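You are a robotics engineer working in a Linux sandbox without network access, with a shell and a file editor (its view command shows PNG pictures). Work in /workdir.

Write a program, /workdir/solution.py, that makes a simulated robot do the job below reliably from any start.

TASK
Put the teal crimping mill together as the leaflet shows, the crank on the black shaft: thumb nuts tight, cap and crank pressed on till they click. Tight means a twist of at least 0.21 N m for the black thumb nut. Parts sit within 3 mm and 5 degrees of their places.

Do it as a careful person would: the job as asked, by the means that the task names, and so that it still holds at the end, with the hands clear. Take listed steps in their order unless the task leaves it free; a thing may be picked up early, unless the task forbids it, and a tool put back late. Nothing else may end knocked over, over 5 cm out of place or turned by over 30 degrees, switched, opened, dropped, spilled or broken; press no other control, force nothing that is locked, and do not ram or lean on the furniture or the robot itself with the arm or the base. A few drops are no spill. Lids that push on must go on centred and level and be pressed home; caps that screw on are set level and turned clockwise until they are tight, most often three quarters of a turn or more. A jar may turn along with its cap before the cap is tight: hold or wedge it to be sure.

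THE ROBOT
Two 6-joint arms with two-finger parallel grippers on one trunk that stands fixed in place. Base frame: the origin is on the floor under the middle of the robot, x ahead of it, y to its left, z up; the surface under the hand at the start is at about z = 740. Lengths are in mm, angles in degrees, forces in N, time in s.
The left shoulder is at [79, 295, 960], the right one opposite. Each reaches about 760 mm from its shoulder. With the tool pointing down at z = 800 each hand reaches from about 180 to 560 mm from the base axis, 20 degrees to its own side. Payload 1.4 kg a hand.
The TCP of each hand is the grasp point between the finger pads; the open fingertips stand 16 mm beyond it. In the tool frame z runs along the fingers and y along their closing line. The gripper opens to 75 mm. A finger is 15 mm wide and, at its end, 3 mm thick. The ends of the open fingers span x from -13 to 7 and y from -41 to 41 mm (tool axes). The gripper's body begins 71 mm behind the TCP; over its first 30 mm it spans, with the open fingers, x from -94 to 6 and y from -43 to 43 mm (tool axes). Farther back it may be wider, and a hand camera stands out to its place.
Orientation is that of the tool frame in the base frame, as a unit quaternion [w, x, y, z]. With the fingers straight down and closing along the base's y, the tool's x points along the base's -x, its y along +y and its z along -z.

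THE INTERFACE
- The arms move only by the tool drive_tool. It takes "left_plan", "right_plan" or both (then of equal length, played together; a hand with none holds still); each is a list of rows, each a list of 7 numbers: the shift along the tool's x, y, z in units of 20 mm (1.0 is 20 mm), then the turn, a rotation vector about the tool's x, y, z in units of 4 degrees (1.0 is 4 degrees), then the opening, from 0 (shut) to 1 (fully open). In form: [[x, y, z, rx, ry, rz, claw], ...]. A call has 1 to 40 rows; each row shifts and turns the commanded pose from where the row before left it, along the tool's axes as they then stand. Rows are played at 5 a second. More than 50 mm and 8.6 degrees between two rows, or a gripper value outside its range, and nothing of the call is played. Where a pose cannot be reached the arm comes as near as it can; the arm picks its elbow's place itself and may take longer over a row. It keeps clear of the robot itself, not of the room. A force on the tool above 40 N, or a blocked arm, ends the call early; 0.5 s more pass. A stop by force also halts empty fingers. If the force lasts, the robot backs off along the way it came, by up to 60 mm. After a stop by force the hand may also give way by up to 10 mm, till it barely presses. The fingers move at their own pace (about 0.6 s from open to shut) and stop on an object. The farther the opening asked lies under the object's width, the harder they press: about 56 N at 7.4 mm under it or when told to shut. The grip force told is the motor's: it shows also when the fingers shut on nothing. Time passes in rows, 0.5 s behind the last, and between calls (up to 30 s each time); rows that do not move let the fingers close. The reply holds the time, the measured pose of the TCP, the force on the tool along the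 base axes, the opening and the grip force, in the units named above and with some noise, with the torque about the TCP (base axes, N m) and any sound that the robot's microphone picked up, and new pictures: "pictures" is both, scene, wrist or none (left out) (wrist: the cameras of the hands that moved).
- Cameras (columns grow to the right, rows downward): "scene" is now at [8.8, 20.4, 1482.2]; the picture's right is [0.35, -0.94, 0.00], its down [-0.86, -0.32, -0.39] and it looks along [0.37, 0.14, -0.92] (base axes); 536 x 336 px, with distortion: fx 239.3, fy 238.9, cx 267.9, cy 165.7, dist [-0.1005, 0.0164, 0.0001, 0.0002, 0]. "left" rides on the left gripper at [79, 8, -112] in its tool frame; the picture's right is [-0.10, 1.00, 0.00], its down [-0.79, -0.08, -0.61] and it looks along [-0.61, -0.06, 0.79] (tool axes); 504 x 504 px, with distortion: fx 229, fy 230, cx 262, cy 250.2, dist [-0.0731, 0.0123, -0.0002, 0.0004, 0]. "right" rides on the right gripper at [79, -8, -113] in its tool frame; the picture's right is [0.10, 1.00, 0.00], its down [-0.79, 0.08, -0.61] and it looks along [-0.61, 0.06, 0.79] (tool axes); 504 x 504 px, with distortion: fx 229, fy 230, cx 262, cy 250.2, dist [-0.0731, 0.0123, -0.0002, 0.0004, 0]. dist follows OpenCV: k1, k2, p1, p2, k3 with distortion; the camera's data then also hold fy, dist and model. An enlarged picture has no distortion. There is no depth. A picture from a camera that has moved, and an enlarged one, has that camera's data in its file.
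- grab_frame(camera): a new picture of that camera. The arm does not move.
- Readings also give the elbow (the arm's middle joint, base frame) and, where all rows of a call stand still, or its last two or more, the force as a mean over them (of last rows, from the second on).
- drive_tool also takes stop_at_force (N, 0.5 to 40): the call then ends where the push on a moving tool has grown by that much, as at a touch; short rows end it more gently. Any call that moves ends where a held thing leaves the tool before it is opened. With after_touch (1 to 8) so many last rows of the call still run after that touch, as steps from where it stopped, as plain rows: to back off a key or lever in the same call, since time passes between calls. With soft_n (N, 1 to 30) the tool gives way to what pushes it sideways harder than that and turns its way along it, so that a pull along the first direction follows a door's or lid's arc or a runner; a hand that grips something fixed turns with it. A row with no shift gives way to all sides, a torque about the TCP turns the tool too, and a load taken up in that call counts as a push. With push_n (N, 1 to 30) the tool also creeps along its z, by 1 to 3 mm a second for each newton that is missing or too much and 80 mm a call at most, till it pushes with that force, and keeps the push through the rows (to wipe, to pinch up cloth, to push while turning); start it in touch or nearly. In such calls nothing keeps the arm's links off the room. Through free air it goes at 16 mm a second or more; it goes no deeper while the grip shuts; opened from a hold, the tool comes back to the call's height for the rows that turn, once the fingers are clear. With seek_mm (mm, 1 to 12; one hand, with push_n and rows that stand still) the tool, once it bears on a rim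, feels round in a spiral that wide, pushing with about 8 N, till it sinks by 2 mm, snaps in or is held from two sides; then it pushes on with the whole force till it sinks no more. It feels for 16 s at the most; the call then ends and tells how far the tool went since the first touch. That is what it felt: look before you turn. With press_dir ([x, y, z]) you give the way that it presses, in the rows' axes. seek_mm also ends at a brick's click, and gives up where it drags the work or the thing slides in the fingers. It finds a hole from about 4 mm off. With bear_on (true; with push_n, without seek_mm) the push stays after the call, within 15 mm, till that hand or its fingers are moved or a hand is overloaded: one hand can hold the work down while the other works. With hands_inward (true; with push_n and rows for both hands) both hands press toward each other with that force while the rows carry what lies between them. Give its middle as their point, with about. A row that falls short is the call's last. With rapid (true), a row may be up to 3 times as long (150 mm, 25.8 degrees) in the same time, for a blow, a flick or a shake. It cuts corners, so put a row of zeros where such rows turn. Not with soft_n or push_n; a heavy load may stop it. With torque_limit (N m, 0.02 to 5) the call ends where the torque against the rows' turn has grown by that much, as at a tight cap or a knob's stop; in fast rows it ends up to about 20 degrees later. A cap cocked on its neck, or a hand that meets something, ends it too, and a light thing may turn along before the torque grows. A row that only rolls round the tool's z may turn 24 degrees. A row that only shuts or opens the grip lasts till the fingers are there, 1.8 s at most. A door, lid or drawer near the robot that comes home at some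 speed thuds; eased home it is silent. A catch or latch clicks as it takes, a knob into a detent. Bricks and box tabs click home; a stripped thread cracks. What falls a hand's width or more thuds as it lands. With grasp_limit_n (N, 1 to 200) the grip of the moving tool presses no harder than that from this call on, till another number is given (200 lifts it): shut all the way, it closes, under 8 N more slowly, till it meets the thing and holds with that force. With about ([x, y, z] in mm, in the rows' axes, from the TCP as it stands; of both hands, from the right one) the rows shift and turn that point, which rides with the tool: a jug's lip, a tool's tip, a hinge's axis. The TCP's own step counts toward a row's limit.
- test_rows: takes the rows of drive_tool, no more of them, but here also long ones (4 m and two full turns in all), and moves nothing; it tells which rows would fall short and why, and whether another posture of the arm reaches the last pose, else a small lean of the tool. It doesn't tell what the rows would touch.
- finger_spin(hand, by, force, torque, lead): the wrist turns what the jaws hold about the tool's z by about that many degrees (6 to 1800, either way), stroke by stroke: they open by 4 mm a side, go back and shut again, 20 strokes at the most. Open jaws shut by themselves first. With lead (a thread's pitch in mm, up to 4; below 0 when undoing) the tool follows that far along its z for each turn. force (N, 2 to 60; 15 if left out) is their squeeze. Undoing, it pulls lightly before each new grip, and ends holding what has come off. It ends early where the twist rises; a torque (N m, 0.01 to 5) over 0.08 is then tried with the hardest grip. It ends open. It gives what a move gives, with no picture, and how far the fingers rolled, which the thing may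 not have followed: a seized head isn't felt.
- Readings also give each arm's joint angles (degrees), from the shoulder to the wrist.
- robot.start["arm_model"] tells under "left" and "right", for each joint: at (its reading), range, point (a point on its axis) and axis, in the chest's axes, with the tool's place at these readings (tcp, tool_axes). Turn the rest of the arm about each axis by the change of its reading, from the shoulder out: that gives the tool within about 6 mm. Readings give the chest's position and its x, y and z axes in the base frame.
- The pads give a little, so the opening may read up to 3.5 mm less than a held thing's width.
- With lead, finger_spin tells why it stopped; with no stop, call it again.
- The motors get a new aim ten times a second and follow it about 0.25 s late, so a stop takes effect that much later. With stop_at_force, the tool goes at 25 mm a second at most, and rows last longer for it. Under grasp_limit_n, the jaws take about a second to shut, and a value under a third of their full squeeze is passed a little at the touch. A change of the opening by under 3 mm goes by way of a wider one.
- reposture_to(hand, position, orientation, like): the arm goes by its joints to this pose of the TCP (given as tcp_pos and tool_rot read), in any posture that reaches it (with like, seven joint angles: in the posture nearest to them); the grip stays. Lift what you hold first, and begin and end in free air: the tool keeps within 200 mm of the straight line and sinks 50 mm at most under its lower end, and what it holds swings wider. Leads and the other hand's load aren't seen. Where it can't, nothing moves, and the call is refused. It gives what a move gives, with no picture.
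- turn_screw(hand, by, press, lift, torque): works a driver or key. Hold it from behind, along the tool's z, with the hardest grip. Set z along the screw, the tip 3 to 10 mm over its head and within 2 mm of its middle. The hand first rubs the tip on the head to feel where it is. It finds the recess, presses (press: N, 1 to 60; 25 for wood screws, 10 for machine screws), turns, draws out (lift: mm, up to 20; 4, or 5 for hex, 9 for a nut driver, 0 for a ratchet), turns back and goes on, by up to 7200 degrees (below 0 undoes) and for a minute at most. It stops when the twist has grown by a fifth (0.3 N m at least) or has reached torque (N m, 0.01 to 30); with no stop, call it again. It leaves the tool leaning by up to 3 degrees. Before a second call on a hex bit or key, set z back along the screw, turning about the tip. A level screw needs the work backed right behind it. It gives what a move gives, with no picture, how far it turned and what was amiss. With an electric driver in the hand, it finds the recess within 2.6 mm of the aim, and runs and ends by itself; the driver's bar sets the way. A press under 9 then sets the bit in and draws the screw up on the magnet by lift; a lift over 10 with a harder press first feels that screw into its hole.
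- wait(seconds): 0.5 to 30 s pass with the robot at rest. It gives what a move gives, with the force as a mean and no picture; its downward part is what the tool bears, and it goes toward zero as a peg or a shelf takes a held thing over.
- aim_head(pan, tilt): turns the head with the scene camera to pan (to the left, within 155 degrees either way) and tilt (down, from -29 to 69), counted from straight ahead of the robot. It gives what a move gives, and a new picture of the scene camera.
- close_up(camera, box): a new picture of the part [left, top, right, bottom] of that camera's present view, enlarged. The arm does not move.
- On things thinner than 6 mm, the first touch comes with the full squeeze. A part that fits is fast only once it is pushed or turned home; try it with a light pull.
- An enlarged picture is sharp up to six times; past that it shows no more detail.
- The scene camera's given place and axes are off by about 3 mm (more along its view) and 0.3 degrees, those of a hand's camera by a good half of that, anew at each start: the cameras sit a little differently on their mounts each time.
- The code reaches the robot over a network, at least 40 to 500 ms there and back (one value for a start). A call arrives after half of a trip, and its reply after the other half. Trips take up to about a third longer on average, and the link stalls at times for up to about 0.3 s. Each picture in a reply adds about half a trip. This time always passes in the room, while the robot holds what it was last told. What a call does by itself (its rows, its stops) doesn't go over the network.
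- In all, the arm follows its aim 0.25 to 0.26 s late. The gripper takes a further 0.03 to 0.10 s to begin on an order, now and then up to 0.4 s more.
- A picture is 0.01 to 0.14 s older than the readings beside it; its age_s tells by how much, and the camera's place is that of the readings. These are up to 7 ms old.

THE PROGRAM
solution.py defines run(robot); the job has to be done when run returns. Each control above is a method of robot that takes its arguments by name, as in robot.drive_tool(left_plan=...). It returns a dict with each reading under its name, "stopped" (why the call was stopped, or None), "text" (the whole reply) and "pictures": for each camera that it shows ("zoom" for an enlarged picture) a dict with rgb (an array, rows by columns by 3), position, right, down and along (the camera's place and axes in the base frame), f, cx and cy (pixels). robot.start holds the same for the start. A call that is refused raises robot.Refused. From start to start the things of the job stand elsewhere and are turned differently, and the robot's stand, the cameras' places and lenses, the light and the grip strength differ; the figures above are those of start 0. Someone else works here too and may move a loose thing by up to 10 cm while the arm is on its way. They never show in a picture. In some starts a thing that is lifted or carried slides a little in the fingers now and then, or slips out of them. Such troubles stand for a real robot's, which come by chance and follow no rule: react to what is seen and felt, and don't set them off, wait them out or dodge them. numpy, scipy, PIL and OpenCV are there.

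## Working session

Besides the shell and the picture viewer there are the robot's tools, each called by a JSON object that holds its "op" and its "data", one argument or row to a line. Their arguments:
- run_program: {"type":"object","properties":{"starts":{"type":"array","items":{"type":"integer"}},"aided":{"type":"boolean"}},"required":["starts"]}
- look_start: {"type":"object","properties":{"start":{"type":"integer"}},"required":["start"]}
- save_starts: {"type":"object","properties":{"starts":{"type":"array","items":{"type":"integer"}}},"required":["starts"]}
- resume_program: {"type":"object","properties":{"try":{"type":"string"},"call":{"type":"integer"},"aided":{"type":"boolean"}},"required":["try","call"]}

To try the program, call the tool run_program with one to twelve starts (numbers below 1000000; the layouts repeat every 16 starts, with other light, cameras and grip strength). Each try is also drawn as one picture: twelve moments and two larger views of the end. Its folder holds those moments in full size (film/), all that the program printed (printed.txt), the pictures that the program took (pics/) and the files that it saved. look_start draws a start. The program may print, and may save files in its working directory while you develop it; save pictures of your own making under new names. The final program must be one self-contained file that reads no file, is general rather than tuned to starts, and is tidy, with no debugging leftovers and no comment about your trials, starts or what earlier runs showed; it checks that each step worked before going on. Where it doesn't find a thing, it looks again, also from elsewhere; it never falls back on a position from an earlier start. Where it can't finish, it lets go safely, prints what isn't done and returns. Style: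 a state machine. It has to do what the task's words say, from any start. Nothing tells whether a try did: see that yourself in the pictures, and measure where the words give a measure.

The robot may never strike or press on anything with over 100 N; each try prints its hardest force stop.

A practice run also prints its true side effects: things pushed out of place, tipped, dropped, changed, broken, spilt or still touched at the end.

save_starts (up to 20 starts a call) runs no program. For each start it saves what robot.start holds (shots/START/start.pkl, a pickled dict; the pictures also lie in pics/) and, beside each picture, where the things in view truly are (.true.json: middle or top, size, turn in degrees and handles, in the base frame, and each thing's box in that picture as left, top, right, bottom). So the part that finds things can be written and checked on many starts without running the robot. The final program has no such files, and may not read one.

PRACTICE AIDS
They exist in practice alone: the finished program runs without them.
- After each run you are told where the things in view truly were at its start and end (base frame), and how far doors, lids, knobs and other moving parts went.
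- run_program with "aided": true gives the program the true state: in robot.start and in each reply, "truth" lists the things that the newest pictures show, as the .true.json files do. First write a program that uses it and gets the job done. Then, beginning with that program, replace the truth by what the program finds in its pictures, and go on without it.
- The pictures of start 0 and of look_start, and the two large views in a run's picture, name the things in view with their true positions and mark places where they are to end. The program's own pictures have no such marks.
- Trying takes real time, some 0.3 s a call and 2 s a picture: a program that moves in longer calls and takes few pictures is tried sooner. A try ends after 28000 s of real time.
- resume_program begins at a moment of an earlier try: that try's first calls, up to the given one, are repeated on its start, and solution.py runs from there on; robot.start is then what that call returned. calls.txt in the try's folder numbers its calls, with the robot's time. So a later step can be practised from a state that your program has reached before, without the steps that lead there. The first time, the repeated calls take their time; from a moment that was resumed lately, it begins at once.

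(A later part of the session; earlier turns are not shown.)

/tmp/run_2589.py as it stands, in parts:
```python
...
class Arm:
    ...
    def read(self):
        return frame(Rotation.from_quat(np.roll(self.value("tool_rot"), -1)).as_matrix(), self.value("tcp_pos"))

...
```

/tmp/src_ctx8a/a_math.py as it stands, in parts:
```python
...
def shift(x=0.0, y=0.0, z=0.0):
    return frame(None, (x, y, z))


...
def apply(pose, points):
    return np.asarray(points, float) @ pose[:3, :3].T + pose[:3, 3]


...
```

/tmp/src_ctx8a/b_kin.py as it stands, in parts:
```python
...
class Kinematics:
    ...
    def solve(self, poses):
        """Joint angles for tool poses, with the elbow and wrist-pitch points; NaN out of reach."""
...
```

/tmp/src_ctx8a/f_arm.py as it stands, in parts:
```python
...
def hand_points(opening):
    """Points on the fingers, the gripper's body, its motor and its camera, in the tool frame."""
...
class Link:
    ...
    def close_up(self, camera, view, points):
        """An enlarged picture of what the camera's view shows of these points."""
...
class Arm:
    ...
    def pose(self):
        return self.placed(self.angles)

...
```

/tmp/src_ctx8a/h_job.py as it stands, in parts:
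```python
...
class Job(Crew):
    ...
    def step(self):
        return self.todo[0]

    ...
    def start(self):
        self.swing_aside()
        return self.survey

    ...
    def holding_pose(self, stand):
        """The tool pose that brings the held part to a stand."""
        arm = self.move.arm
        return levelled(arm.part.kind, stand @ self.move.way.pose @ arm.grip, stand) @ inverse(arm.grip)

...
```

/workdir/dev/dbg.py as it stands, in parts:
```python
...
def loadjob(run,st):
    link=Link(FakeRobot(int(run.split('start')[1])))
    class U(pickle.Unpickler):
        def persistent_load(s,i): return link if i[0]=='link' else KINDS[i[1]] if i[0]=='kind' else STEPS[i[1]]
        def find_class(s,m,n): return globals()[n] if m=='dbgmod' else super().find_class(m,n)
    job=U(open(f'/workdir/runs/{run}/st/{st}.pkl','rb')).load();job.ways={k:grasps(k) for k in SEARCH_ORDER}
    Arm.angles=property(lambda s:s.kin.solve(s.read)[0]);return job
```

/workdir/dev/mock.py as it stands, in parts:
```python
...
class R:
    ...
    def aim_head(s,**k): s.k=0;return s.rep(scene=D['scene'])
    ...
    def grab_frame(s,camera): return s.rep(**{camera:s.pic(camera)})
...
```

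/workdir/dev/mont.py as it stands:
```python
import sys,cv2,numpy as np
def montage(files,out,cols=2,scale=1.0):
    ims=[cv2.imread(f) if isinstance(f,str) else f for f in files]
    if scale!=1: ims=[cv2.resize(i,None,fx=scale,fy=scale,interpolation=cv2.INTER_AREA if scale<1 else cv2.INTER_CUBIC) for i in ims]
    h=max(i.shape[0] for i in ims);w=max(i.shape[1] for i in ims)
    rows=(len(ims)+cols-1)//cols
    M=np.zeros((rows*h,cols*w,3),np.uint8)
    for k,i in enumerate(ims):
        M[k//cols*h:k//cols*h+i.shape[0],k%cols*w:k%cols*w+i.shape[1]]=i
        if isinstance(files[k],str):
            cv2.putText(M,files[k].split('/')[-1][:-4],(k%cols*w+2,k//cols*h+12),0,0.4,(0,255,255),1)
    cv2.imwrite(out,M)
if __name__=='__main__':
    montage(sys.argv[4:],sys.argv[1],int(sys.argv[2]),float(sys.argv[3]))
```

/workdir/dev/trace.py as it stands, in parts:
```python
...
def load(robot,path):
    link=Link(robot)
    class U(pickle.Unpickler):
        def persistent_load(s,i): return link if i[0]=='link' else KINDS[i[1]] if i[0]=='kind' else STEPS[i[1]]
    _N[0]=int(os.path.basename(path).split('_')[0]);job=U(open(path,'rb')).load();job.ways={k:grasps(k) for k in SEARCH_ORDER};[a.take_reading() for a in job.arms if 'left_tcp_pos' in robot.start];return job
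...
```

```bash
cd /workdir; sed -n 420,800p dev/src/h_job.py
```

```text
            self.calibrate(arm)
        arm.opening = move.way.width + move.gape
        for stand in (move.source, move.target):
            if not arm.allows(stand @ move.way.pose):
                self.room.shunned.append((arm.name, stand @ move.way.pose, 12))
                self.troubles += 0.2
                return self.plan
        return self.approach

    def shove(self):
        """Push a part that no grasp can take out of its corner."""
        move, part = self.move, self.move.part
        ways = self.room.shoves(self.arms, part)
        if not ways:
            self.mirages.append(part.middle)
            raise Trouble(f"no hand can take the {part.kind.name} from where it lies")
        _, arm, tools = min(ways, key=lambda way: way[0] + 0.7 * self.troubles * self.random.random())
        if not arm.calibrated:
            self.calibrate(arm)
        move.arm, arm.opening, planned = arm, 0, part.middle
        self.travel(arm, tools[0])
        self.sight_part(arm, part)
        tools = shift(*(part.middle - planned)[:2]) @ tools
        arm.line(*tools[:2], pace=4)
        arm.settle(tools[1])
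        arm.line(tools[-1], pace=3, force=0 * UP)
        arm.line(shift(z=30) @ tools[-2], pace=5)
        part.pose = shift(*SHOVE * unit(tools[-1, :3, 3] - tools[1, :3, 3])) @ part.pose
        part.doubt_pose()
        self.troubles += 0.5
        return self.survey

    def approach(self):
        move, arm, part = self.move, self.move.arm, self.move.part
        planned, grasp = part.pose, inverse(part.pose) @ move.source @ move.way.pose
        self.travel(arm, part.pose @ grasp @ shift(z=-STANDOFF))
        for _ in range(3):
            self.sight_part(arm, part)
            if np.linalg.norm(difference(part.pose, planned)) > 16:
                self.troubles += 0.25
                return self.plan
            hover = part.pose @ grasp @ shift(z=-STANDOFF)
            if np.linalg.norm(difference(hover, arm.pose)) < 5:
                break
            arm.settle(hover, tries=3)
        arm.line(part.pose @ grasp @ shift(z=-14), pace=6)
        arm.line(part.pose @ grasp, pace=4)
        arm.settle(part.pose @ grasp, give=7)
        move.source = part.pose @ grasp @ inverse(move.way.pose)
        return self.grasp

    def grasp(self):
        move, arm, part = self.move, self.move.arm, self.move.part
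        arm.set_opening(0, grasp_limit_n=200)
        if not -4.5 < arm.width - move.way.width < 2.5:
            raise Trouble(f"the fingers missed the {part.kind.name}")
        arm.part, arm.grip = part, inverse(arm.pose) @ part.pose
        arm.grip[1, 3] -= apply(arm.grip, apply(inverse(part.pose) @ move.source @ move.way.pose, (0, 0, 8)))[1]
        arm.reloaded = True
        arm.line(shift(z=30) @ arm.pose, pace=6)
        self.sight_grip(arm, [arm.look(apply(arm.pose @ arm.grip, part.kind.middle), part.kind.size + 10)])
        return self.carry if move.final else self.put_down

    def holding_pose(self, stand):
        """The tool pose that brings the held part to a stand."""
        arm = self.move.arm
        return levelled(arm.part.kind, stand @ self.move.way.pose @ arm.grip, stand) @ inverse(arm.grip)

    def put_down(self):
        move, arm = self.move, self.move.arm
        tool = self.holding_pose(move.target)
        self.travel(arm, shift(z=30) @ tool)
        arm.line(shift(z=8) @ tool, pace=4)
        arm.line(shift(z=-5) @ tool, pace=2, force=0 * UP)
        arm.line(shift(z=-1) @ arm.pose, force=0 * UP)
        self.let_go(move.target, LOOSE)
        self.troubles += 0.5
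        if move.part.overturned or move.part.kind.small:
            move.part.doubt_pose()
        return self.survey

    def let_go(self, pose, gape):
        move, arm = self.move, self.move.arm
        arm.open_to(max(move.way.width, arm.width) + gape)
        move.part.pose, move.part.propped, arm.part, arm.reloaded = pose, False, None, True
        self.back_off(arm)

    def carry(self):
        aside = self.room.mill.pose[:3, 1] * (-11 if self.step.kind is BLACK else 0)
        self.travel(self.move.arm, self.holding_pose(shift(*aside[:2], self.step.slide + 14) @ self.move.target))
        return self.line_up

    # ---- states: putting a part on

    def offset(self):
        """The step from its target to where the held part is."""
        held = self.move.arm.pose @ self.move.arm.grip
        return difference(held, levelled(self.move.part.kind, held, self.move.target))

    def axes(self):
        return level_axes(self.move.target @ self.move.way.pose)

    def above(self, height, aside=(0, 0), tip=0.0):
        """The tool pose that holds the part so far above its target, tipped forward about the edge of its foot."""
        move, arm = self.move, self.move.arm
        stand = move.target @ tipped(move.way.pose, tip) @ inverse(move.target)
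        stand = stand @ levelled(arm.part.kind, arm.pose @ arm.grip, move.target)
        return shift(*np.array(aside) @ self.axes() + height * UP) @ stand @ inverse(arm.grip)

    def line_up(self):
        arm, slide = self.move.arm, self.step.slide
        for _ in range(3):
            self.sight_both(arm)
            far = np.linalg.norm(self.offset() * [1, 1, 0, 2, 2, 1]) > 6
            arm.line(self.above(slide + 10), pace=4)
            if not far:
                break
        return self.insert

    def hook_in(self, aside):
        """Dip the edge of a blunt foot into the hole, push it to the far wall and straighten up."""
        arm, slide, back = self.move.arm, self.step.slide, np.array(aside) - (2, 0)
        arm.line(self.above(slide + 9, back, TIPPED), self.above(slide + 5, back, TIPPED), pace=3)
        self.sight_both(arm)
        arm.line(self.above(slide + 2.5, back, TIPPED), pace=2)
        arm.line(self.above(slide - 1, back, TIPPED), pace=1, force=0 * UP)
        arm.line(*[self.above(slide - 1.5, back, TIPPED)] * 3, force=-3 * UP)
        arm.line(self.above(slide - 1.5, aside, TIPPED), pace=0.5, force=self.axes()[0] - 3 * UP)
        arm.line(self.above(slide - 1.5, aside, -3), pace=1, force=self.axes()[0] - 3 * UP)

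    def hover(self, height, aside):
        """Come down through free air to a height just over a rim, as truly as the joints allow."""
        arm = self.move.arm
        arm.line(self.above(height + 3, aside), pace=2)
        self.sight_both(arm)
        arm.line(self.above(height, aside), pace=1.5)
        for _ in range(2):
            if np.linalg.norm(self.offset()[:2] - (aside @ self.axes())[:2]) > 0.7:
                arm.line(self.above(height + 3, aside), self.above(height, aside), pace=1.5)

    def sink(self, aside):
        """Lower the part for as long as it follows; where it catches, push it down and toward the middle."""
        arm, step = self.move.arm, self.step
        for _ in range(14):
            height = self.offset()[2]
            arm.line(self.above(max(height - 7, step.rest - 2), aside), pace=1.2, force=0 * UP)
            say('      sink', self.offset())
            if step.rest + 1.5 < self.offset()[2] < height - 4.5:
                continue
            self.sight_both(arm)
            miss = self.offset()
            say('      miss', miss)
            if miss[2] < min(step.rest + 3, step.guided):
                return True
            inward = aside @ self.axes() - np.r_[miss[:2], 0]
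            arm.line(*[self.above(miss[2] - 2.5, aside)] * 4, force=inward / max(1, np.linalg.norm(inward)) - 4 * UP)
            say('      push', self.offset())
            if self.offset()[2] > miss[2] - 2:
                return miss[2] < step.guided
        return False

    def insert(self):
        arm, rim = self.move.arm, self.step.slide
        self.link.heard, self.pressed = "", False
        for aside in np.array(PROBES):
            if self.step.kind is BUSH:
                self.hook_in(aside)
            else:
                self.hover(rim + 2.5, aside)
            if self.sink(aside):
                return self.release
            rim = min(self.offset()[2], self.step.slide)
            arm.line(shift(z=5) @ arm.pose, pace=2, force=0 * UP)
        raise Trouble(f"the {arm.part.kind.name} does not go into its place")

    def release(self):
        move, arm = self.move, self.move.arm
        if self.step.kind in (CAP, CRANK):
            self.push_home(arm, 18 if np.linalg.norm(arm.grip[:3, 3]) < 25 else 0)
        arm.line(arm.pose, arm.pose, force=0 * UP)
        move.part.mounted = True
        self.let_go(shift(z=0 if self.secured else self.step.rest) @ move.target, RELEASE)
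        return self.screw if self.step.kind is NUT else self.inspect

    # ---- states: making a part fast

    def inspect(self):
        """Measure how the part sits, and tell what it still needs."""
        self.check_mounted()
        kind, pose = self.step.kind, self.move.part.pose
        down = pose[2, 3] - self.seat[2, 3] < 2
        if kind is NUT:
            return self.finish if down and self.secured else self.screw
        if not (self.secured or down and (self.pressed or not self.step.rest)):
            return self.press
        return self.swing if kind is CRANK and abs(self.crank_error()) > 3 else self.finish

    def revisit(self):
        """Look at the seat from another side."""
        if not self.reach_over(from_above((0, 0, self.step.kind.points[:, 2].max() + 6), 30, 15)):
            raise Trouble("no hand gets a view of the seat")
        return self.inspect

    def push_home(self, arm, most):
        """Press straight down, harder and harder, until there is a click or the hand slides off."""
        force, first = 0, arm.pose
        while force < most and not self.link.clicked:
            force += 3
            arm.line(*[arm.pose] * 3, force=-force * UP)
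            say('      press', force, difference(arm.pose, first), arm.value('wrist_force'))
            if np.linalg.norm(difference(arm.pose, first)[:3]) > 8 + 0.3 * force:
                break
        for share in (0.6, 0.3, 0):
            arm.line(*[arm.pose] * 3, force=-share * force * UP)
        self.secured = self.link.clicked
        self.pressed = self.pressed or force >= most > 0

    def press(self):
        kind = self.step.kind
        top = 23 if kind is CRANK else kind.points[:, 2].max()
        self.troubles += 0.5
        if not self.reach_over(from_above((0, 0, top + 4), -LOOSE, TIP)):
            raise Trouble(f"no hand has room to press the {kind.name}")
        self.close_in()
        arm = self.move.arm
        arm.line(shift(z=-7) @ arm.pose, pace=1.5, force=0 * UP)
        self.push_home(arm, 33 if self.step.rest else 9)
        self.back_off(arm)
        return self.inspect

    def grip_to_turn(self, ways, degrees):
        """Close in on the mounted part for a stroke as long as there is room for; gives the tool's poses along it."""
        for share in (1, 0.75, 0.5, 0.25):
            if self.reach_over(ways, np.linspace(0, share * degrees, 2 + int(abs(share * degrees) / 20))):
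                self.close_in()
                spins = np.linspace(0, share * degrees, 2 + int(abs(share * degrees) / 7.5))
                return [self.move.part.pose @ turn(z=spin) @ self.move.way.pose for spin in spins]
        raise Trouble(f"no hand has room to turn the {self.step.kind.name}")

    def grip_mounted(self, force):
        arm = self.move.arm
        arm.set_opening(0, grasp_limit_n=force)
        if abs(arm.width - self.move.way.width + 1) > 4:
            raise Trouble(f"the fingers missed the {self.step.kind.name}")

    def screw(self):
        part, self.secured = self.move.part, False
        self.troubles += 0.5
        arc = self.grip_to_turn(from_above((0, 0, 9), 28, 9, 4), -160)
        arm, drags = self.move.arm, []
        stroke = np.linalg.norm(difference(arc[-1], arc[0])[3:])
        for _ in range(int(2900 / stroke)):
            self.grip_mounted(20)
            lower = shift(z=max(self.seat[2, 3] - part.pose[2, 3], -stroke / 288))
            push = 2.0 * (part.pose[2, 3] - self.seat[2, 3] > 6)
            if not arm.line(*arc[1:], force=-push * UP, torque_limit=0.12):
                self.drag = np.median(drags) if len(drags) > 2 else self.drag
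                return self.tighten
            drags.append(arm.value("moment")[2])
            arm.set_opening(self.move.way.width + LOOSE)
            part.pose, arc = lower @ part.pose, [lower @ pose for pose in arc]
            arm.line(*arc[-2::-1])
        self.back_off(arm)
        return self.inspect

    def tighten(self):
        """Turn on in small steps with a hard grip until the twist exceeds the wrist's own drag by enough."""
        arm, way = self.move.arm, self.move.way
        arm.set_opening(way.width + LOOSE)
        start = self.move.part.pose
        now = rotvec(inverse(start) @ arm.pose @ inverse(way.pose))[2]
        arm.line(start @ turn(z=now) @ way.pose)
        now, twists = now + 45 * (now < -100), [0]
        arm.settle(start @ turn(z=now) @ way.pose, tries=3)
        self.grip_mounted(200)
        while not self.secured and len(twists) < 24:
            goal = start @ turn(z=now - 2 * len(twists)) @ way.pose
            arm.line(goal, goal, force=0 * UP)
            twists.append(arm.value("moment")[2] - max(self.drag, 0.05))
            say('      twist', len(twists), round(float(twists[-1]), 2), round(float(self.drag), 2), difference(arm.pose, goal), arm.width)
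            self.secured = np.mean(twists[-2:]) > TWIST
        arm.line(arm.pose, force=0 * UP)
        arm.set_opening(way.width + LOOSE)
        self.back_off(arm)
        return self.inspect

    def crank_error(self):
        """The turn that makes the crank point at the right post, as in the leaflet."""
        return wrap(heading(self.seat[:2, 0]) - 90 - heading(self.move.part.pose[:2, 0]))

    def swing(self):
        self.troubles += 0.5
        arc = self.grip_to_turn(from_above((44, 0, 40), 18, 9), self.crank_error())
        arm, move = self.move.arm, self.move
        self.grip_mounted(20)
        arm.line(*arc[1:], arc[-1], pace=4, force=0 * UP)
        arm.set_opening(move.way.width + LOOSE)
        move.part.pose = arc[-1] @ inverse(move.way.pose)
        self.back_off(arm)
        return self.inspect

    def finish(self):
        part = self.move.part
        part.pose = part.pose if part.kind is CRANK else self.seat
        self.done.append((self.todo.pop(0), part))
        self.move, self.troubles, self.room.shunned, self.mirages = None, 0, [], []
        return self.survey if self.todo else self.leave

    # ---- states: trouble and the end

    def recover(self):
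        """Get the hand clear, then go on from what is known about the part."""
        move = self.move
        if move is None:
            return self.survey if self.todo else self.leave
        arm, part = move.arm, move.part
        self.link.call("wait", seconds=0.5)
        arm.take_reading()
        arm.load = np.zeros(3)
        self.room.shunned.append((arm.name, arm.pose, 1.5))
        if arm.part:
            part.pose = arm.pose @ arm.grip
            near = move.final and np.linalg.norm(part.pose[:2, 3] - self.seat[:2, 3]) < 12
            if arm.width > 2.5:
                return self.set_aside(near * (self.seat[2, 3] + self.step.slide + 14 - part.pose[2, 3]))
            arm.part, part.mounted, part.pose = None, near, shift(z=self.step.rest) @ move.target if near else None
        if arm.opening == 0:
            arm.open_to(arm.width + LOOSE)
        if self.room.gap(apply(arm.pose, hand_points(arm.width)), []).min() < 15:
            self.back_off(arm)
        if part.mounted:
            return self.revisit
        part.doubt_pose()
        self.move = None
        return self.survey

    def set_aside(self, rise):
        """Lift the held part clear and find a place on the bench for it, so that it can be taken anew."""
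        move, arm = self.move, self.move.arm
        if rise > 0:
            arm.line(shift(z=rise) @ arm.pose, pace=3, force=0 * UP)
        aside = self.best_move(move.part, move)
        if not np.isfinite(aside.cost):
            return self.carry if move.final else self.put_down
        self.move = aside
        return self.put_down

    def leave(self):
        self.park()
        print("The mill is put together.")

    def give_up(self):
        """Put down what is held, take the hands away and tell what is left."""
        for state in (self.recover, self.park):
            try:
                if state() == self.put_down:
                    self.put_down()
            except Trouble as trouble:
                print(f"While letting go: {trouble}.")
        print("Not done:", ", ".join(step.name for step in self.todo) or "parking the hands")

    def run(self, state=None):
        state = state or self.start
        while state:
            try:
                state = state()
            except Trouble as trouble:
                print(f"Trouble: {trouble}.")
                self.troubles += 1
                state = self.recover
            if state and self.troubles > PATIENCE:
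                return self.give_up()


def run(robot):
    Job(robot).run()
```

```bash
cd /workdir; cat dev/trace.py | head -120; ls runs/033_start5; grep -n "leant" -r runs/*/calls.txt runs/*/trace.txt runs/*/printed.txt | cut -c1-300 | head -20
```

```text
# ---- development tracing
import pickle,os,time,sys,traceback
np.set_printoptions(precision=1,suppress=True,linewidth=200)
_T=open('trace.txt','w') if os.getcwd()!='/workdir' else sys.stdout
_N=[0,0];_J=[None];_R=[]
def say(*a):
    print(*a,file=_T,flush=True)
def _overlay(view,solids,pose,others,name):
    im=np.clip(view.rgb[:,:,::-1],0,255).astype(np.uint8).copy()
    for u in Outline(view,solids,pose,list(others)).pixels: cv2.circle(im,tuple(np.int32(u*16)),14,(255,0,255),-1,cv2.LINE_AA,4)
    os.makedirs('ov',exist_ok=True);cv2.imwrite(f'ov/{name}.jpg',im)
_align=align
def align(views,solids,pose,prior,others=(),tries=1200):
    fit=_align(views,solids,pose,prior,others,tries)
    if views[0].size[0]<600:
        who=sys._getframe(1).f_code.co_name;who=sys._getframe(2).f_code.co_name if who[0]=='<' else who;_N[1]+=1
        say(f'    {_N[0]:03d}_{_N[1]} {who} sup {fit.support:.2f} n{fit.count} d',difference(fit.pose,pose))
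        _overlay(views[0],solids,fit.pose,others,f'{_N[0]:03d}_{_N[1]}_{who}')
        J=_J[0];m=J.move if J else None
        with open('fits.pkl','ab') as f: pickle.dump(dict(id=f'{_N[0]:03d}_{_N[1]}',who=who,kind=next((k.name for k in KINDS if k.solids is solids),'mill'),pose=pose,fit=fit.pose,prior=prior,support=fit.support,
            views=[dict(f=v.focal[0],c=v.centre+.5,pose=v.pose.copy(),tool=v.screens[0][1].copy() if v.screens else None,width=getattr(v,'width',None),read=getattr(v,'read',None)) for v in views],done=len(J.done) if J else 0,mill=J.room.mill.pose if J else None,truth=list(_R)),f)
    return fit
_attach=Arm.attach
def _tattach(self,view):
    view.width=self.width
    if not hasattr(view,'read'): view.read=view.pose.copy()
    return _attach(self,view)
Arm.attach=_tattach
_call=Link.call
def _tcall(self,control,**kw):
    J=_J[0];r=_call(self,control,**kw);_N[0]+=1;_N[1]=0
    if control=='test_rows':
        if 'short' in r['text']: say('  test',r['text'][-230:])
    elif control not in('close_up','grab_frame'):
        t=[l for l in r['text'].split('\n') if l and not l.startswith(('left_','right_','chest','head','t:','pictures','truth')) and 'joints allow' not in l]
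        h='left' if 'left_plan' in kw or kw.get('hand')=='left' else 'right'
        o={k:(np.round(v,2).tolist() if k!='hand' else v) for k,v in kw.items() if not k.endswith('_plan')}
        if h+'_width' in r: say(f'  {_N[0]:03d} {control[:6]} {h[0]} n{len(kw.get(h+"_plan",[]))}',o or '','F',np.array(r[h+'_wrist_force']),'w',r[h+'_width'],*t)
    if 'truth' in r and r['truth']: _R[:]=r['truth']['things'] if isinstance(r['truth'],dict) else r['truth']
    return r
Link.call=_tcall
_glide=Arm.glide
def _tglide(self,knots,force=None,**o):
    r=_glide(self,knots,force,**o)
    if force is None:
        d=difference(self.kin.forward(knots[-1]),self.read)
        if np.linalg.norm(d)>3: say('      residual',d,'sag',self.sag)
    return r
Arm.glide=_tglide
_fp=Crew.find_parts
def _tfp(self,survey):
    _fp(self,survey)
    if self.unseen():
        say('      unseen',[p.kind.name for p in self.unseen()]);os.makedirs('ov',exist_ok=True)
        cv2.imwrite(f'ov/{_N[0]:03d}_survey.png',np.clip(survey.view.rgb[:,:,::-1],0,255).astype(np.uint8))
        v=survey.view;pickle.dump((np.clip(v.rgb,0,255).astype(np.uint8),v.focal,v.centre,v.dist,v.pose),open(f'ov/{_N[0]:03d}_survey.pkl','wb'))
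Crew.find_parts=_tfp
def _traced(self,state):
    name=state.__name__;_J[0]=self;m=self.move
    save(self,name);say(f'{name} [{_N[0]}] t={self.link.reading["t"]:.0f}',self.todo[0].name if self.todo else '')
    if name=='survey' and len(self.done)>=STOP: return None
    try: r=state()
    except Trouble as e: say('  !!',e);raise
    m=self.move
    if name in('survey','examine','search') and self.todo and self.troubles>0:
        for t in _R:
            if self.step.kind.name in t['name']: say('    truth',t['centre'],'tilt',t['tilt'],'yaw',t['yaw'],'z',t['foot_top_z'])
        for p in self.loose():
            if p.pose is not None: say('    believed',p.middle,'tilt',round(angle(p.pose[:3,2],UP)),'glimpsed'*(p.glimpsed_from is not None),'propped'*p.propped,'unseen'*(not p.seen))
    if name=='plan' and m: say('   ',round(m.cost,1),m.arm.name,'final' if m.final else 'stage','lean',round(angle(m.way.pose[:3,2],-UP)),'w',m.way.width,'rough'*m.way.rough,'narrow'*(m.gape<10),'from',m.part.pose[:3,3],'to',m.target[:3,3],round(heading(m.target[:2,0])))
    elif m and m.part.pose is not None and self.todo:
        p=m.arm.pose@m.arm.grip if m.arm.part else m.part.pose
        say('    = off target',difference(p,levelled(m.part.kind,p,m.target)),*(('grip',difference(m.arm.grip,levelled(m.part.kind,m.arm.grip,inverse(m.way.pose)))) if m.arm.part else ()))
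        near=[t for t in _R if m.part.kind.name in t['name']]
        if near and name!='carry':
            t=min(near,key=lambda t:np.linalg.norm(t['centre']-apply(p,m.part.kind.middle)));say('    truth',t['centre'],'tilt',t['tilt'],'yaw',t['yaw'],'z',t['foot_top_z'],'believed',apply(p,m.part.kind.middle))
    return r
KINDS=[MILL,*SEARCH_ORDER]
class _P(pickle.Pickler):
    def persistent_id(s,o):
        if isinstance(o,Link): return ('link',0)
        if isinstance(o,Kind): return ('kind',KINDS.index(o))
        if isinstance(o,Step): return ('step',STEPS.index(o))
        if isinstance(o,(Job,Arm,Room,Part,Move,Grasp)): return None
sys.modules.setdefault('dbgmod',type(sys)('dbgmod'))
for _c in list(globals().values()):
    if isinstance(_c,type) and _c.__module__==__name__: _c.__module__='dbgmod';setattr(sys.modules['dbgmod'],_c.__name__,_c)
def save(job,name):
    os.makedirs('st',exist_ok=True)
    with open(f'st/{_N[0]}_{name}.pkl','wb') as f: _P(f).dump(job)
def load(robot,path):
    link=Link(robot)
    class U(pickle.Unpickler):
        def persistent_load(s,i): return link if i[0]=='link' else KINDS[i[1]] if i[0]=='kind' else STEPS[i[1]]
    _N[0]=int(os.path.basename(path).split('_')[0]);job=U(open(path,'rb')).load();job.ways={k:grasps(k) for k in SEARCH_ORDER};[a.take_reading() for a in job.arms if 'left_tcp_pos' in robot.start];return job
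def run(robot):
    try:
        if RESUME:
            job=load(robot,RESUME);name=os.path.basename(RESUME)[:-4].split('_',1)[1]
            if 'experiment' in globals(): experiment(job)
            else: job.run(getattr(job,name))
        else:
            job=Job(robot);_J[0]=job
            if 'setup' in globals() and setup(job): return
            job.run()
    except Exception: say(traceback.format_exc()[-900:]);print('crashed')
calls.txt
film
film.png
fits.pkl
ov
pics
printed.txt
solution.py
st
trace.txt
runs/029_start22/trace.txt:80:  048 drive_ l n5  F [-0.5 -0.2  0.6] w 37.9 the left forearm leant on something, up to 7 N
runs/033_start5/trace.txt:1236:  561 drive_ l n1  F [-0.3 -0.9  0.8] w 26.6 the left forearm leant on something, up to 10 N
runs/033_start5/trace.txt:1238:  562 drive_ l n8  F [ 0.2  0.4 -0.1] w 26.6 the left forearm leant on something, up to 10 N
runs/033_start7/trace.txt:459:  198 drive_ l n6  F [-0.5  0.3  0.6] w 20.0 the left forearm leant on something, up to 9 N
runs/033_start7/trace.txt:461:  199 drive_ l n8  F [-0.4  0.7  4. ] w 20.0 the left forearm leant on something, up to 9 N
runs/033_start7/trace.txt:462:  200 drive_ l n1  F [-0.3  0.6  1.8] w 20.0 the left forearm leant on something, up to 9 N
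runs/033_start7/trace.txt:463:  201 drive_ l n1  F [ 0.2 -0.2  1. ] w 31.9 the left forearm leant on something, up to 4 N
```

```bash
cd /workdir; cat dev/dbg.py | head -120; cat dev/r.sh
```

```text
import sys,pickle,json,glob,time
sys.path.insert(0,'/workdir/dev')
from mont import montage
np.set_printoptions(precision=2,suppress=True,linewidth=170)
def overlay(view,bodies,others=(),sc=1,crop=None):
    im=cv2.resize(np.clip(view.rgb[:,:,::-1],0,255).astype(np.uint8),None,fx=sc,fy=sc,interpolation=cv2.INTER_CUBIC);U=[]
    for i,(s,p) in enumerate(bodies):
        o=Outline(view,s,p,list(others))
        for u in o.pixels: cv2.circle(im,tuple(np.int32(((u+.5)*sc-.5)*16)),20,[(255,0,255),(0,255,0),(255,255,0)][i%3],-1,cv2.LINE_AA,4);U.append((u+.5)*sc)
    if crop and U:
        U=np.array(U);c=(U.min(0)+U.max(0))/2;w=max(40,(U.max(0)-U.min(0)).max()/2*1.25)
        im=cv2.warpAffine(im,np.array([[crop/2/w,0,crop/2-c[0]*crop/2/w],[0,crop/2/w,crop/2-c[1]*crop/2/w]]),(crop,crop),flags=cv2.INTER_CUBIC)
    return im
def rpose(r,h):
    q=r[h+'_tool_rot'];return frame(Rotation.from_quat([*q[1:],q[0]]).as_matrix(),r[h+'_tcp_pos'])
def loadpic(path):
    import cam;return cam.load(path)
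def loadfits(run):
    out=[]
    with open(run+'/fits.pkl','rb') as f:
        while True:
            try: out.append(pickle.load(f))
            except EOFError: break
    metas=[(p,json.load(open(p))) for p in sorted(glob.glob(run+'/pics/*.json')) if 'true' not in p]
    for e in out:
        for v in e['views']:
            v['path']=min(metas,key=lambda m:abs(m[1]['f']-v['f'])+abs(m[1]['cx']-v['c'][0])+np.abs(m[1]['position']-v['read'][:3,3]).sum())[0]
    return out
def fitviews(e):
    vs=[]
    for v in e['views']:
        w=View(loadpic(v['path']));w.pose=v['pose'].copy();w.screens=[(hand_screens(v['width']),v['tool'])] if v['tool'] is not None else [];vs.append(w)
    return vs
exec(open('/workdir/dev/shapefit2.py').read())
def rawview(t,tool=None,width=55):
    rgb,focal,centre,dist,pose=t
    v=View(dict(rgb=rgb,f=focal[0],fy=focal[1],cx=centre[0]+.5,cy=centre[1]+.5,dist=dist,right=pose[:3,0],down=pose[:3,1],along=pose[:3,2],position=pose[:3,3]))
    if tool is not None: v.screens=[(hand_screens(width),tool)]
    return v
def say(*a): pass
class FakeRobot:
    def __init__(s,n): s.start=pickle.load(open(f'/workdir/shots/{n%16}/start.pkl','rb'))
KINDS=[MILL,*SEARCH_ORDER]
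def loadjob(run,st):
    link=Link(FakeRobot(int(run.split('start')[1])))
    class U(pickle.Unpickler):
        def persistent_load(s,i): return link if i[0]=='link' else KINDS[i[1]] if i[0]=='kind' else STEPS[i[1]]
        def find_class(s,m,n): return globals()[n] if m=='dbgmod' else super().find_class(m,n)
    job=U(open(f'/workdir/runs/{run}/st/{st}.pkl','rb')).load();job.ways={k:grasps(k) for k in SEARCH_ORDER}
    Arm.angles=property(lambda s:s.kin.solve(s.read)[0]);return job
#!/bin/bash
# run a test script with all sources and debug helpers in front
cd /workdir; cat dev/src/*.py dev/dbg.py "$1" > /tmp/run_$$.py; shift; python /tmp/run_$$.py "$@"
```

```bash
cd /workdir; sed -n 1222,1246p runs/033_start5/trace.txt | cut -c1-220; echo; sed -n 448,468p runs/033_start7/trace.txt | cut -c1-220; echo; sed -n 70,86p runs/029_start22/trace.txt | cut -c1-220; sed -n 559,564p runs/033_start5/calls.txt | cut -c1-200; ls runs/033_start7/st | sort -n | tr '\n' ' ' | cut -c1-1200; ls runs/029_start22/st | sort -n | tr '\n' ' '| cut -c1-400
```

```text
  554 drive_ l n3  F [-1.4  1.   1. ] w 44.0
  555 drive_ l n4  F [-0.3  0.  -0.1] w 44.0
  556 drive_ l n1  F [ 0.7 -0.6  0.5] w 44.0
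    = off target [-138.7 -156.7  -94.7    0.     0.1   -0. ]
    truth [342.0, -2.0, 748.0] tilt 0 yaw -5.0 z [740.0, 756.0] believed [339.5  -4.  748.3]
grasp [556] t=1089 thumb nut (left)
  557 drive_ l n1 {'grasp_limit_n': 200} F [ 0.6 -0.6  0.4] w 26.6
  558 drive_ l n6  F [0.  0.7 0. ] w 26.6
    559_1 sight_grip sup 0.69 n96 d [ 0.9  0.8  0.7 -0.   0.   0. ]
    559_2 sight_grip sup 0.69 n96 d [ 0.8  0.8  0.8 -0.   0.3  0. ]
    = off target [-139.1 -154.3  -63.9    0.4    0.6   -0. ] grip [-0.9 -0.2 -2.   0.3 -0.2  0. ]
    truth [341.0, -1.0, 777.0] tilt 0 yaw -4.0 z [769.0, 785.0] believed [339.2  -1.7 779.1]
carry [559] t=1092 thumb nut (left)
  560 drive_ l n16  F [-1.3  0.7  1.5] w 26.6
  561 drive_ l n1  F [-0.3 -0.9  0.8] w 26.6 the left forearm leant on something, up to 10 N
      residual [-0.3  0.7 -6.4  0.4  0.4  0.1] sag [-0.4  0.9 -0.1 -0.3 -0.4  0.1]
  562 drive_ l n8  F [ 0.2  0.4 -0.1] w 26.6 the left forearm leant on something, up to 10 N
      residual [-0.3  0.2  3.   0.7 -0.5 -0. ] sag [-0.1 -0.5 -0.   0.4  0.3  0.4]
  !! something holds up the left hand
recover [562] t=1100 thumb nut (left)
  563 wait r n0 {'seconds': 0.5} F [ 0.   0.1 -0.1] w 42.2
    = off target [-10.1 -38.2  66.6 -25.   25.2   0.1] grip [-0.9 -0.2 -2.   0.3 -0.2  0. ]
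    truth [311.0, 27.0, 810.0] tilt 35 yaw -6.0 z [792.0, 827.0] believed [307.2  25.  813.1]
put_down [563] t=1102 thumb nut (left)
  564 drive_ l n20  F [ 0.   0.6 -0.7] w 26.6

    = off target [ 74.2  16.6   2.9 -71.3 -24.6 -17.8]
    truth [349.0, 230.0, 749.0] tilt 180 yaw -173.0 z [740.0, 758.0] believed [344.4 237.  749.1]
grasp [193] t=440 brass bush (right)
  194 drive_ l n1 {'grasp_limit_n': 200} F [-1.   0.   1.3] w 20.0
  195 drive_ l n6  F [-0.5  0.5 -1.7] w 20.0
    196_1 sight_grip sup 0.59 n84 d [-0.5 -0.6  0.4  0.1  0.  -0. ]
    196_2 sight_grip sup 0.62 n83 d [-0.2 -0.4  0.1  1.6 -1.6 -0. ]
    = off target [ 73.5  17.   34.8 -71.3 -24.6 -17.7] grip [ 1.2 -0.1 -1.6  0.1  0.1 -0.1]
    truth [348.0, 230.0, 780.0] tilt 180 yaw -172.0 z [770.0, 789.0] believed [343.8 237.4 781. ]
put_down [196] t=443 brass bush (right)
  197 drive_ l n26  F [-0.6  1.2 -0.5] w 20.0
  198 drive_ l n6  F [-0.5  0.3  0.6] w 20.0 the left forearm leant on something, up to 9 N
      residual [-5.5  3.5 -1.3  1.3  1.1 -0.3] sag [ 0.1  0.3 -0.3  1.3  0.  -0.1]
  199 drive_ l n8  F [-0.4  0.7  4. ] w 20.0 the left forearm leant on something, up to 9 N
  200 drive_ l n1  F [-0.3  0.6  1.8] w 20.0 the left forearm leant on something, up to 9 N
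  201 drive_ l n1  F [ 0.2 -0.2  1. ] w 31.9 the left forearm leant on something, up to 4 N
  202 drive_ l n7  F [ 0.3 -0.1 -1. ] w 31.9
      residual [ 3.9 -2.3 -0.3 -0.9 -1.1  0.2] sag [-0.1 -0.2 -0.3  0.3 -0.1 -0.1]
    = off target [0. 0. 0. 0. 0. 0.]
    truth [281.0, 213.0, 750.0] tilt 65 yaw -17.0 z [734.0, 766.0] believed [266.  228.  752.8]
survey [202] t=457 brass bush (right)

    = off target [ 0.   0.  -0.6  0.   0.   0. ]
    truth [378.0, -45.0, 757.0] tilt 0 yaw -17.0 z [748.0, 766.0] believed [386.7 -45.8 756.4]
finish [44] t=82 brass bush (left)
plan [44] t=82 brass bush (right)
    6.2 left stage lean 25 w 22 from [195.4 243.4 740. ] to [266. 192. 740.] 90
approach [44] t=82 brass bush (right)
  045 drive_ l n34  F [ 0.  -0.4  1.8] w 37.9
    046_1 sight_part sup 0.65 n85 d [-3.5  1.9  0.7 -0.1 -0.1  2.5]
      likeness [0.63]
  047 drive_ l n4  F [ 0.7 -0.8  1.7] w 37.9
  048 drive_ l n5  F [-0.5 -0.2  0.6] w 37.9 the left forearm leant on something, up to 7 N
  049 drive_ l n1  F [ 0.6  0.  -0.8] w 37.9
  050 drive_ l n1  F [ 0.5 -0.8 -0.6] w 37.9
    = off target [-72.6  53.    0.   -0.   -0.   -0. ]
    truth [188.0, 243.0, 749.0] tilt 0 yaw -119.0 z [740.0, 758.0] believed [193.3 245.  749. ]
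grasp [50] t=98 brass bush (right)
  051 drive_ l n1 {'grasp_limit_n': 200} F [ 0.3 -0.5  0.5] w 20.6
559 1092.4 s close_up
560 1097.5 s drive_tool
561 1098.2 s drive_tool
562 1100.4 s drive_tool
563 1101.5 s wait
564 1110.5 s drive_tool
0_start.pkl 1_survey.pkl 8_plan.pkl 15_approach.pkl 21_grasp.pkl 24_carry.pkl 27_recover.pkl 29_survey.pkl 38_examine.pkl 38_plan.pkl 40_plan.pkl 42_approach.pkl 46_grasp.pkl 49_carry.pkl 52_recover.pkl 54_survey.pkl 64_examine.pkl 64_plan.pkl 67_plan.pkl 69_approach.pkl 74_grasp.pkl 77_put_down.pkl 83_survey.pkl 91_examine.pkl 91_plan.pkl 93_examine.pkl 93_plan.pkl 95_plan.pkl 97_approach.pkl 101_grasp.pkl 104_carry.pkl 107_recover.pkl 109_survey.pkl 117_examine.pkl 117_plan.pkl 119_plan.pkl 121_approach.pkl 128_grasp.pkl 131_put_down.pkl 138_survey.pkl 146_examine.pkl 146_plan.pkl 148_plan.pkl 150_approach.pkl 154_grasp.pkl 157_carry.pkl 158_line_up.pkl 161_insert.pkl 172_release.pkl 175_inspect.pkl 177_finish.pkl 177_survey.pkl 185_plan.pkl 187_approach.pkl 193_grasp.pkl 196_put_down.pkl 202_survey.pkl 210_examine.pkl 210_plan.pkl 212_plan.pkl 214_approach.pkl 218_grasp.pkl 221_put_down.pkl 227_survey.pkl 236_examine.pkl 236_plan.pkl 238_plan.pkl 240_approach.pkl 244_grasp.pkl 247_carry.pkl 248_line_up.pkl 251_insert.pkl 262_release.pkl 265_inspect.pkl 267_finish.pkl 267_survey.pkl 276_plan.pkl 278_approach.pkl 286_grasp.pkl 289_carry.pkl 290_line_up.pkl 293_insert.pkl 330_relea
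0_start.pkl 1_survey.pkl 8_plan.pkl 13_approach.pkl 21_grasp.pkl 24_carry.pkl 25_line_up.pkl 28_insert.pkl 39_release.pkl 42_inspect.pkl 44_approach.pkl 44_finish.pkl 44_plan.pkl 50_grasp.pkl 53_put_down.pkl 59_plan.pkl 65_approach.pkl 73_grasp.pkl 76_carry.pkl 77_line_up.pkl 80_insert.pkl 210_recover.pkl 212_put_down.pkl 219_approach.pkl 219_plan.pkl 223_grasp.pkl 226_carry.pkl 227_line_up.pkl 23
```

```bash
cd /workdir; cat > /tmp/t1.py <<'E'
def seg(p,a,b):
    t=np.clip((p-a)@(b-a)/((b-a)@(b-a)),0,1);return np.linalg.norm(p-(a+t[:,None]*(b-a)),axis=1),t
def report(arm,pose,w,tag):
    q,el,kn=arm.solve(pose[None]);q,el,kn=q[0],el[0],kn[0]
    P=apply(pose,hand_points(w));d,t=seg(P,kn,el);i=d.argmin()
    print(tag,'tcp',pose[:3,3],'q',q,'elbow',el,'knuckle',kn,'\n   hand->forearm',round(d[i]),'t',round(t[i],2),'pt',hand_points(w)[i])
    cam=apply(pose,hand_points(w)[-14:-2]);d,t=seg(cam,kn,el);print('   cam->forearm',round(d.min()),round(t[d.argmin()],2))
j=loadjob('033_start5','562_recover');a=j.arms[0];report(a,a.pose,27,'5')
j=loadjob('033_start5','559_carry');a=j.arms[0];report(a,a.pose,27,'5 before')
j=loadjob('033_start7','196_put_down');a=j.arms[0];report(a,j.holding_pose(j.move.target),20,'7');report(a,shift(z=30)@j.holding_pose(j.move.target),20,'7+30')
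E
dev/r.sh /tmp/t1.py; python - <<'E'
import json,glob
for f in sorted(glob.glob('/workdir/runs/029_start22/pics/*.json'))[:200]:
    if 'true' in f: continue
    n=int(f.split('/')[-1][:3])
    if 44<=n<=53:
        d=json.load(open(f));print(f[-18:],d['position'],d['along'],d['right'])
E
ls runs/033_start5/film runs/033_start7/film
```

```text
5 tcp [310.08  28.83 820.5 ] q [28.39 42.09 99.4  49.16 57.88 73.58] elbow [ 235.35  206.66 1154.5 ] knuckle [408.68 114.33 996.02] 
   hand->forearm 51 t 0.0 pt [ -15.42  -16.5  -170.  ]
   cam->forearm 111 0.02
5 before tcp [338.57  -2.3  788.11] q [42.49 41.58 92.68 45.14 91.44 87.26] elbow [ 206.03  167.95 1156.09] knuckle [ 365.29   23.84 1023.62] 
   hand->forearm 70 t 0.0 pt [ -15.42   16.5  -170.  ]
   cam->forearm 146 0.0
7 tcp [269.15 222.71 759.72] q [ 35.34  44.   112.48  47.98 100.87 -23.64] elbow [ 226.88  183.06 1149.64] knuckle [351.78  95.49 948.79] 
   hand->forearm 73 t 0.0 pt [ -15.42   16.5  -170.  ]
   cam->forearm 143 0.18
7+30 tcp [269.15 222.71 789.72] q [ 35.34  38.94 112.39  53.14 100.87 -23.64] elbow [ 212.59  193.08 1165.11] knuckle [351.78  95.49 978.79] 
   hand->forearm 73 t 0.0 pt [ -15.42   16.5  -170.  ]
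   cam->forearm 139 0.23
pics/045_left.json [445.5, -7.3, 886.0] [-0.56, -0.2932, -0.7749] [0.4432, -0.8962, 0.0188]
pics/046_zoom.json [445.5, -7.3, 885.9] [-0.5603, -0.293, -0.7747] [0.4433, -0.8962, 0.0184]
pics/051_left.json [445.1, -9.1, 918.1] [-0.5628, -0.2885, -0.7746] [0.4421, -0.8969, 0.0129]
pics/052_zoom.json [445.1, -9.1, 918.1] [-0.5628, -0.2885, -0.7746] [0.4421, -0.8969, 0.0129]
runs/033_start5/film:
00_0s.png
01_101s.png
02_243s.png
03_358s.png
04_654s.png
05_923s.png
06_1174s.png
07_1378s.png
08_1570s.png
09_1832s.png
10_2187s.png
11_2314s.png

runs/033_start7/film:
00_0s.png
01_182s.png
02_449s.png
03_908s.png
04_1224s.png
05_1568s.png
06_2063s.png
07_2201s.png
08_2444s.png
09_2591s.png
10_2740s.png
11_2952s.png
```

View /workdir/runs/033_start7/film/02_449s.png

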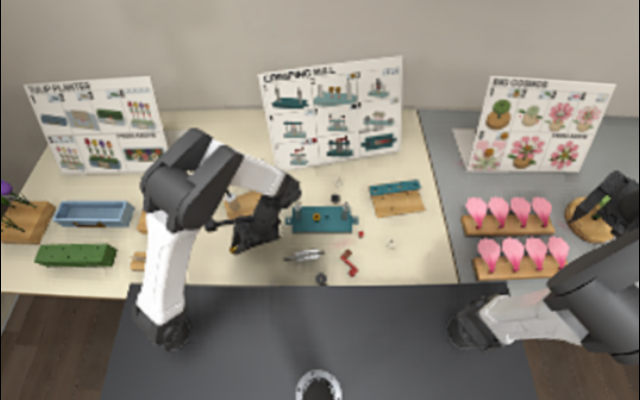

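```bash
cd /workdir; cat >> /tmp/t1.py <<'E'
j=loadjob('033_start5','559_carry');a=j.arms[0];report(a,j.holding_pose(shift(z=j.step.slide+14)@j.move.target),27,'5 goal');print('right',j.arms[1].pose[:3,3]);print(j.room.mill.pose[:3,3])
j=loadjob('033_start7','196_put_down');print('right',j.arms[1].pose[:3,3]);print(j.room.mill.pose[:3,3])
E
dev/r.sh /tmp/t1.py | tail -7; sed -n 196,203p runs/033_start7/calls.txt
```

```text
5 goal tcp [477.31 152.52 878.04] q [17.23 49.46 56.84 72.49 91.85 34.11] elbow [ 272.57  235.54 1129.97] knuckle [ 513.55  162.43 1113.64] 
   hand->forearm 67 t 0.1 pt [ -15.42   16.5  -170.  ]
   cam->forearm 119 0.35
right [ 211.22 -537.06 1019.44]
[478.04  88.7  740.  ]
right [ 209.24 -533.66 1019.72]
[375.13  -5.18 740.  ]
196 442.7 s close_up
197 449.3 s drive_tool
198 451.2 s drive_tool
199 453.4 s drive_tool
200 454.2 s drive_tool
201 455.3 s drive_tool
202 457.3 s drive_tool
203 464.1 s drive_tool
```

```bash
cd /workdir; python - <<'E'
import json,glob
for s in (5,7,6):
    f=sorted(glob.glob(f'shots/{s}/pics/*scene*.true.json'))[0]
    d=json.load(open(f));d=d['things'] if isinstance(d,dict) else d
    print(s)
    for t in d:
        if not any(k in t['name'] for k in ('bush','nut','gear','cap','crank')): print('  ',t['name'],t.get('centre'),t.get('size'),t.get('yaw'),t.get('foot_top_z'))
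E
ls runs/033_start5/pics | sed -n '/^3[0-9][0-9]/p' | head -0; grep -n "close_up\|grab" runs/033_start5/calls.txt | awk '$1+0<566' | wc -l
```

```text
5
   silver shafted roller [361.0, 64.0, 754.0] [29.0, 29.0, 112.0] -107.0 [740.0, 769.0]
   black shafted roller [487.0, 290.0, 808.0] [29.0, 29.0, 121.0] -58.0 [748.0, 869.0]
   bridge bar [492.0, -149.0, 762.0] [158.0, 32.0, 8.0] -79.0 [758.0, 766.0]
   parts board [466.0, -154.0, 752.0] [150.0, 110.0, 24.0] -79.0 [740.0, 764.0]
   roller block [506.0, 260.0, 753.0] [130.0, 70.0, 26.0] -58.0 [740.0, 766.0]
   large petal [354.0, -360.0, 767.0] [91.0, 64.0, 47.0] 0.0 [740.0, 793.0]
   large petal [354.0, -430.0, 767.0] [91.0, 64.0, 47.0] 0.0 [740.0, 793.0]
   large petal [484.0, -360.0, 767.0] [91.0, 64.0, 47.0] 0.0 [740.0, 793.0]
7
   silver shafted roller [267.0, 37.0, 754.0] [29.0, 29.0, 112.0] -170.0 [740.0, 769.0]
   black shafted roller [410.0, 241.0, 808.0] [29.0, 29.0, 121.0] -68.0 [748.0, 869.0]
   bridge bar [477.0, -234.0, 762.0] [158.0, 32.0, 8.0] -81.0 [758.0, 766.0]
   parts board [451.0, -238.0, 752.0] [150.0, 110.0, 24.0] -81.0 [740.0, 764.0]
   roller block [423.0, 208.0, 753.0] [130.0, 70.0, 26.0] -68.0 [740.0, 766.0]
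   pink crepe daisy [363.0, 410.0, 781.0] [43.0, 41.0, 71.0] -90.0 [746.0, 817.0]
   large petal [254.0, -460.0, 767.0] [91.0, 64.0, 47.0] 0.0 [740.0, 793.0]
   large petal [384.0, -460.0, 767.0] [91.0, 64.0, 47.0] 0.0 [740.0, 793.0]
6
   silver shafted roller [250.0, 111.0, 754.0] [29.0, 29.0, 112.0] 111.0 [740.0, 769.0]
   black shafted roller [376.0, 232.0, 808.0] [29.0, 29.0, 121.0] -83.0 [748.0, 869.0]
   bridge bar [450.0, -290.0, 762.0] [158.0, 32.0, 8.0] -51.0 [758.0, 766.0]
   large petal [254.0, -510.0, 767.0] [91.0, 64.0, 47.0] 0.0 [740.0, 793.0]
   large petal [254.0, -580.0, 767.0] [91.0, 64.0, 47.0] 0.0 [740.0, 793.0]
   large petal [384.0, -510.0, 767.0] [91.0, 64.0, 47.0] 0.0 [740.0, 793.0]
   roller block [380.0, 197.0, 753.0] [130.0, 70.0, 26.0] -83.0 [740.0, 766.0]
   large petal [384.0, -580.0, 767.0] [91.0, 64.0, 47.0] 0.0 [740.0, 793.0]
221
```

```bash
cd /workdir; cat > /tmp/t2.py <<'E'
j=loadjob('033_start7','196_put_down');a=j.arms[0];p=j.holding_pose(j.move.target)
print('7 cam',apply(p,[(79,0,-114)]),'body',apply(p,[(-94,-43,-60),(-94,43,-60),(-94,-43,-101),(-94,43,-101),(-44,0,-170)]))
for part in j.room.parts:
    if part.pose is not None: print(part.kind.name,part.middle)
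print(a.pose[:3,3]-a.read[:3,3])
j=loadjob('033_start5','559_carry');a=j.arms[0];p=j.holding_pose(shift(z=j.step.slide+14)@j.move.target)
print('5 cam',apply(p,[(79,0,-114)]),'body',apply(p,[(-94,-43,-60),(-94,43,-60),(-94,-43,-101),(-94,43,-101),(-44,0,-170)]))
E
dev/r.sh /tmp/t2.py; python dev/mont.py /tmp/m.png 2 1.3 runs/033_start5/film/06_1174s.png runs/033_start5/film/05_923s.png
```

```text
7 cam [[263.2  232.87 897.92]] body [[287.25 104.68 764.94]
 [361.86 147.46 765.01]
 [297.38  86.97 800.5 ]
 [371.99 129.75 800.56]
 [330.14 116.15 885.26]]
brass bush [343.76 237.4  780.97]
brass bush [375.05   9.82 757.  ]
silver shafted roller [258.97  40.06 754.64]
black shafted roller [404.98 243.66 808.5 ]
bridge bar [ 474.43 -226.96  762.05]
thumb nut [203.94  -3.41 748.  ]
thumb nut [443.03 -45.57 748.  ]
gear [ 304.48 -198.63  747.96]
gear [505.03 -56.32 747.96]
shaft cap [ 330.42 -115.43  746.09]
crank [246.9  -79.75 749.42]
[-1.69 12.42 -2.23]
5 cam [[403.54 125.28 992.3 ]] body [[ 580.61  143.82  937.54]
 [ 551.38  224.7   937.95]
 [ 580.8   143.69  978.54]
 [ 551.57  224.57  978.95]
 [ 519.48  166.9  1047.9 ]]
```

View /tmp/m.png

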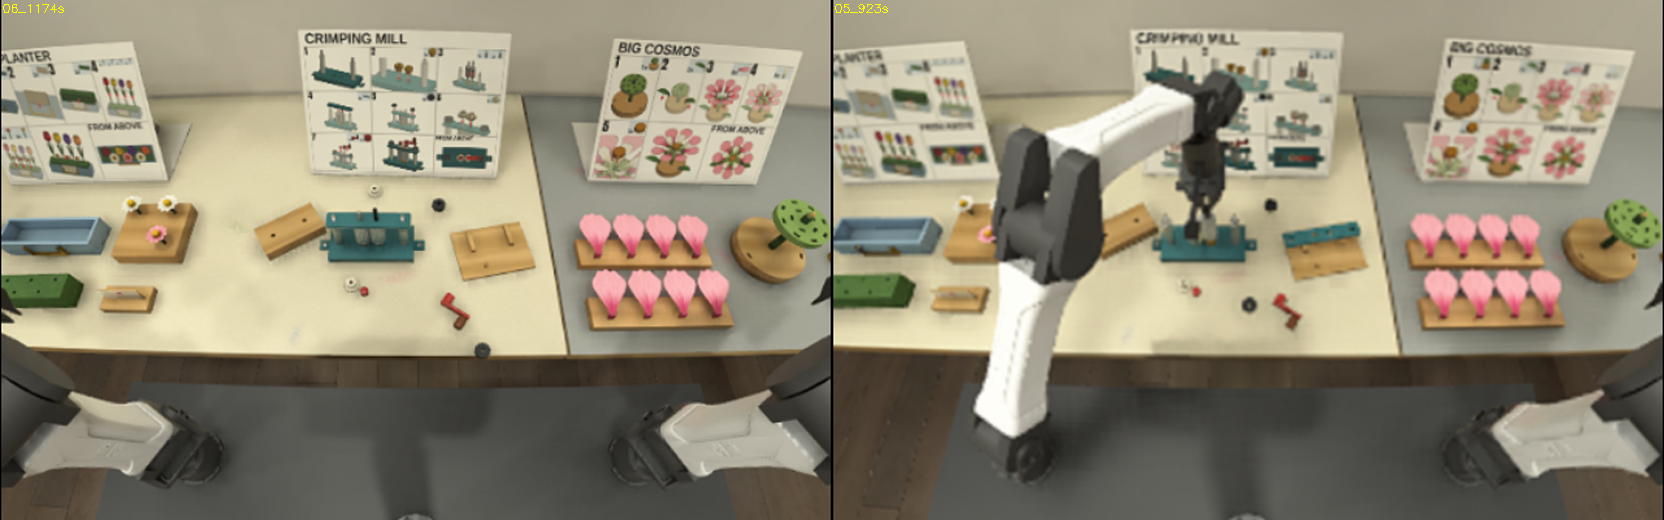

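```bash
cd /workdir; cp solution.py /tmp/sol_033.py; cat > solution.py <<'E'
def run(robot):
    print(robot.start['text'][:1500])
    r=robot.wait(seconds=1)
    print(r['text'][-700:])
    robot.aim_head(pan=20,tilt=55)
    robot.close_up(camera='scene',box=[180,60,380,260])
    robot.grab_frame(camera='left')
    robot.grab_frame(camera='right')
E
```

```text
(no output)
```

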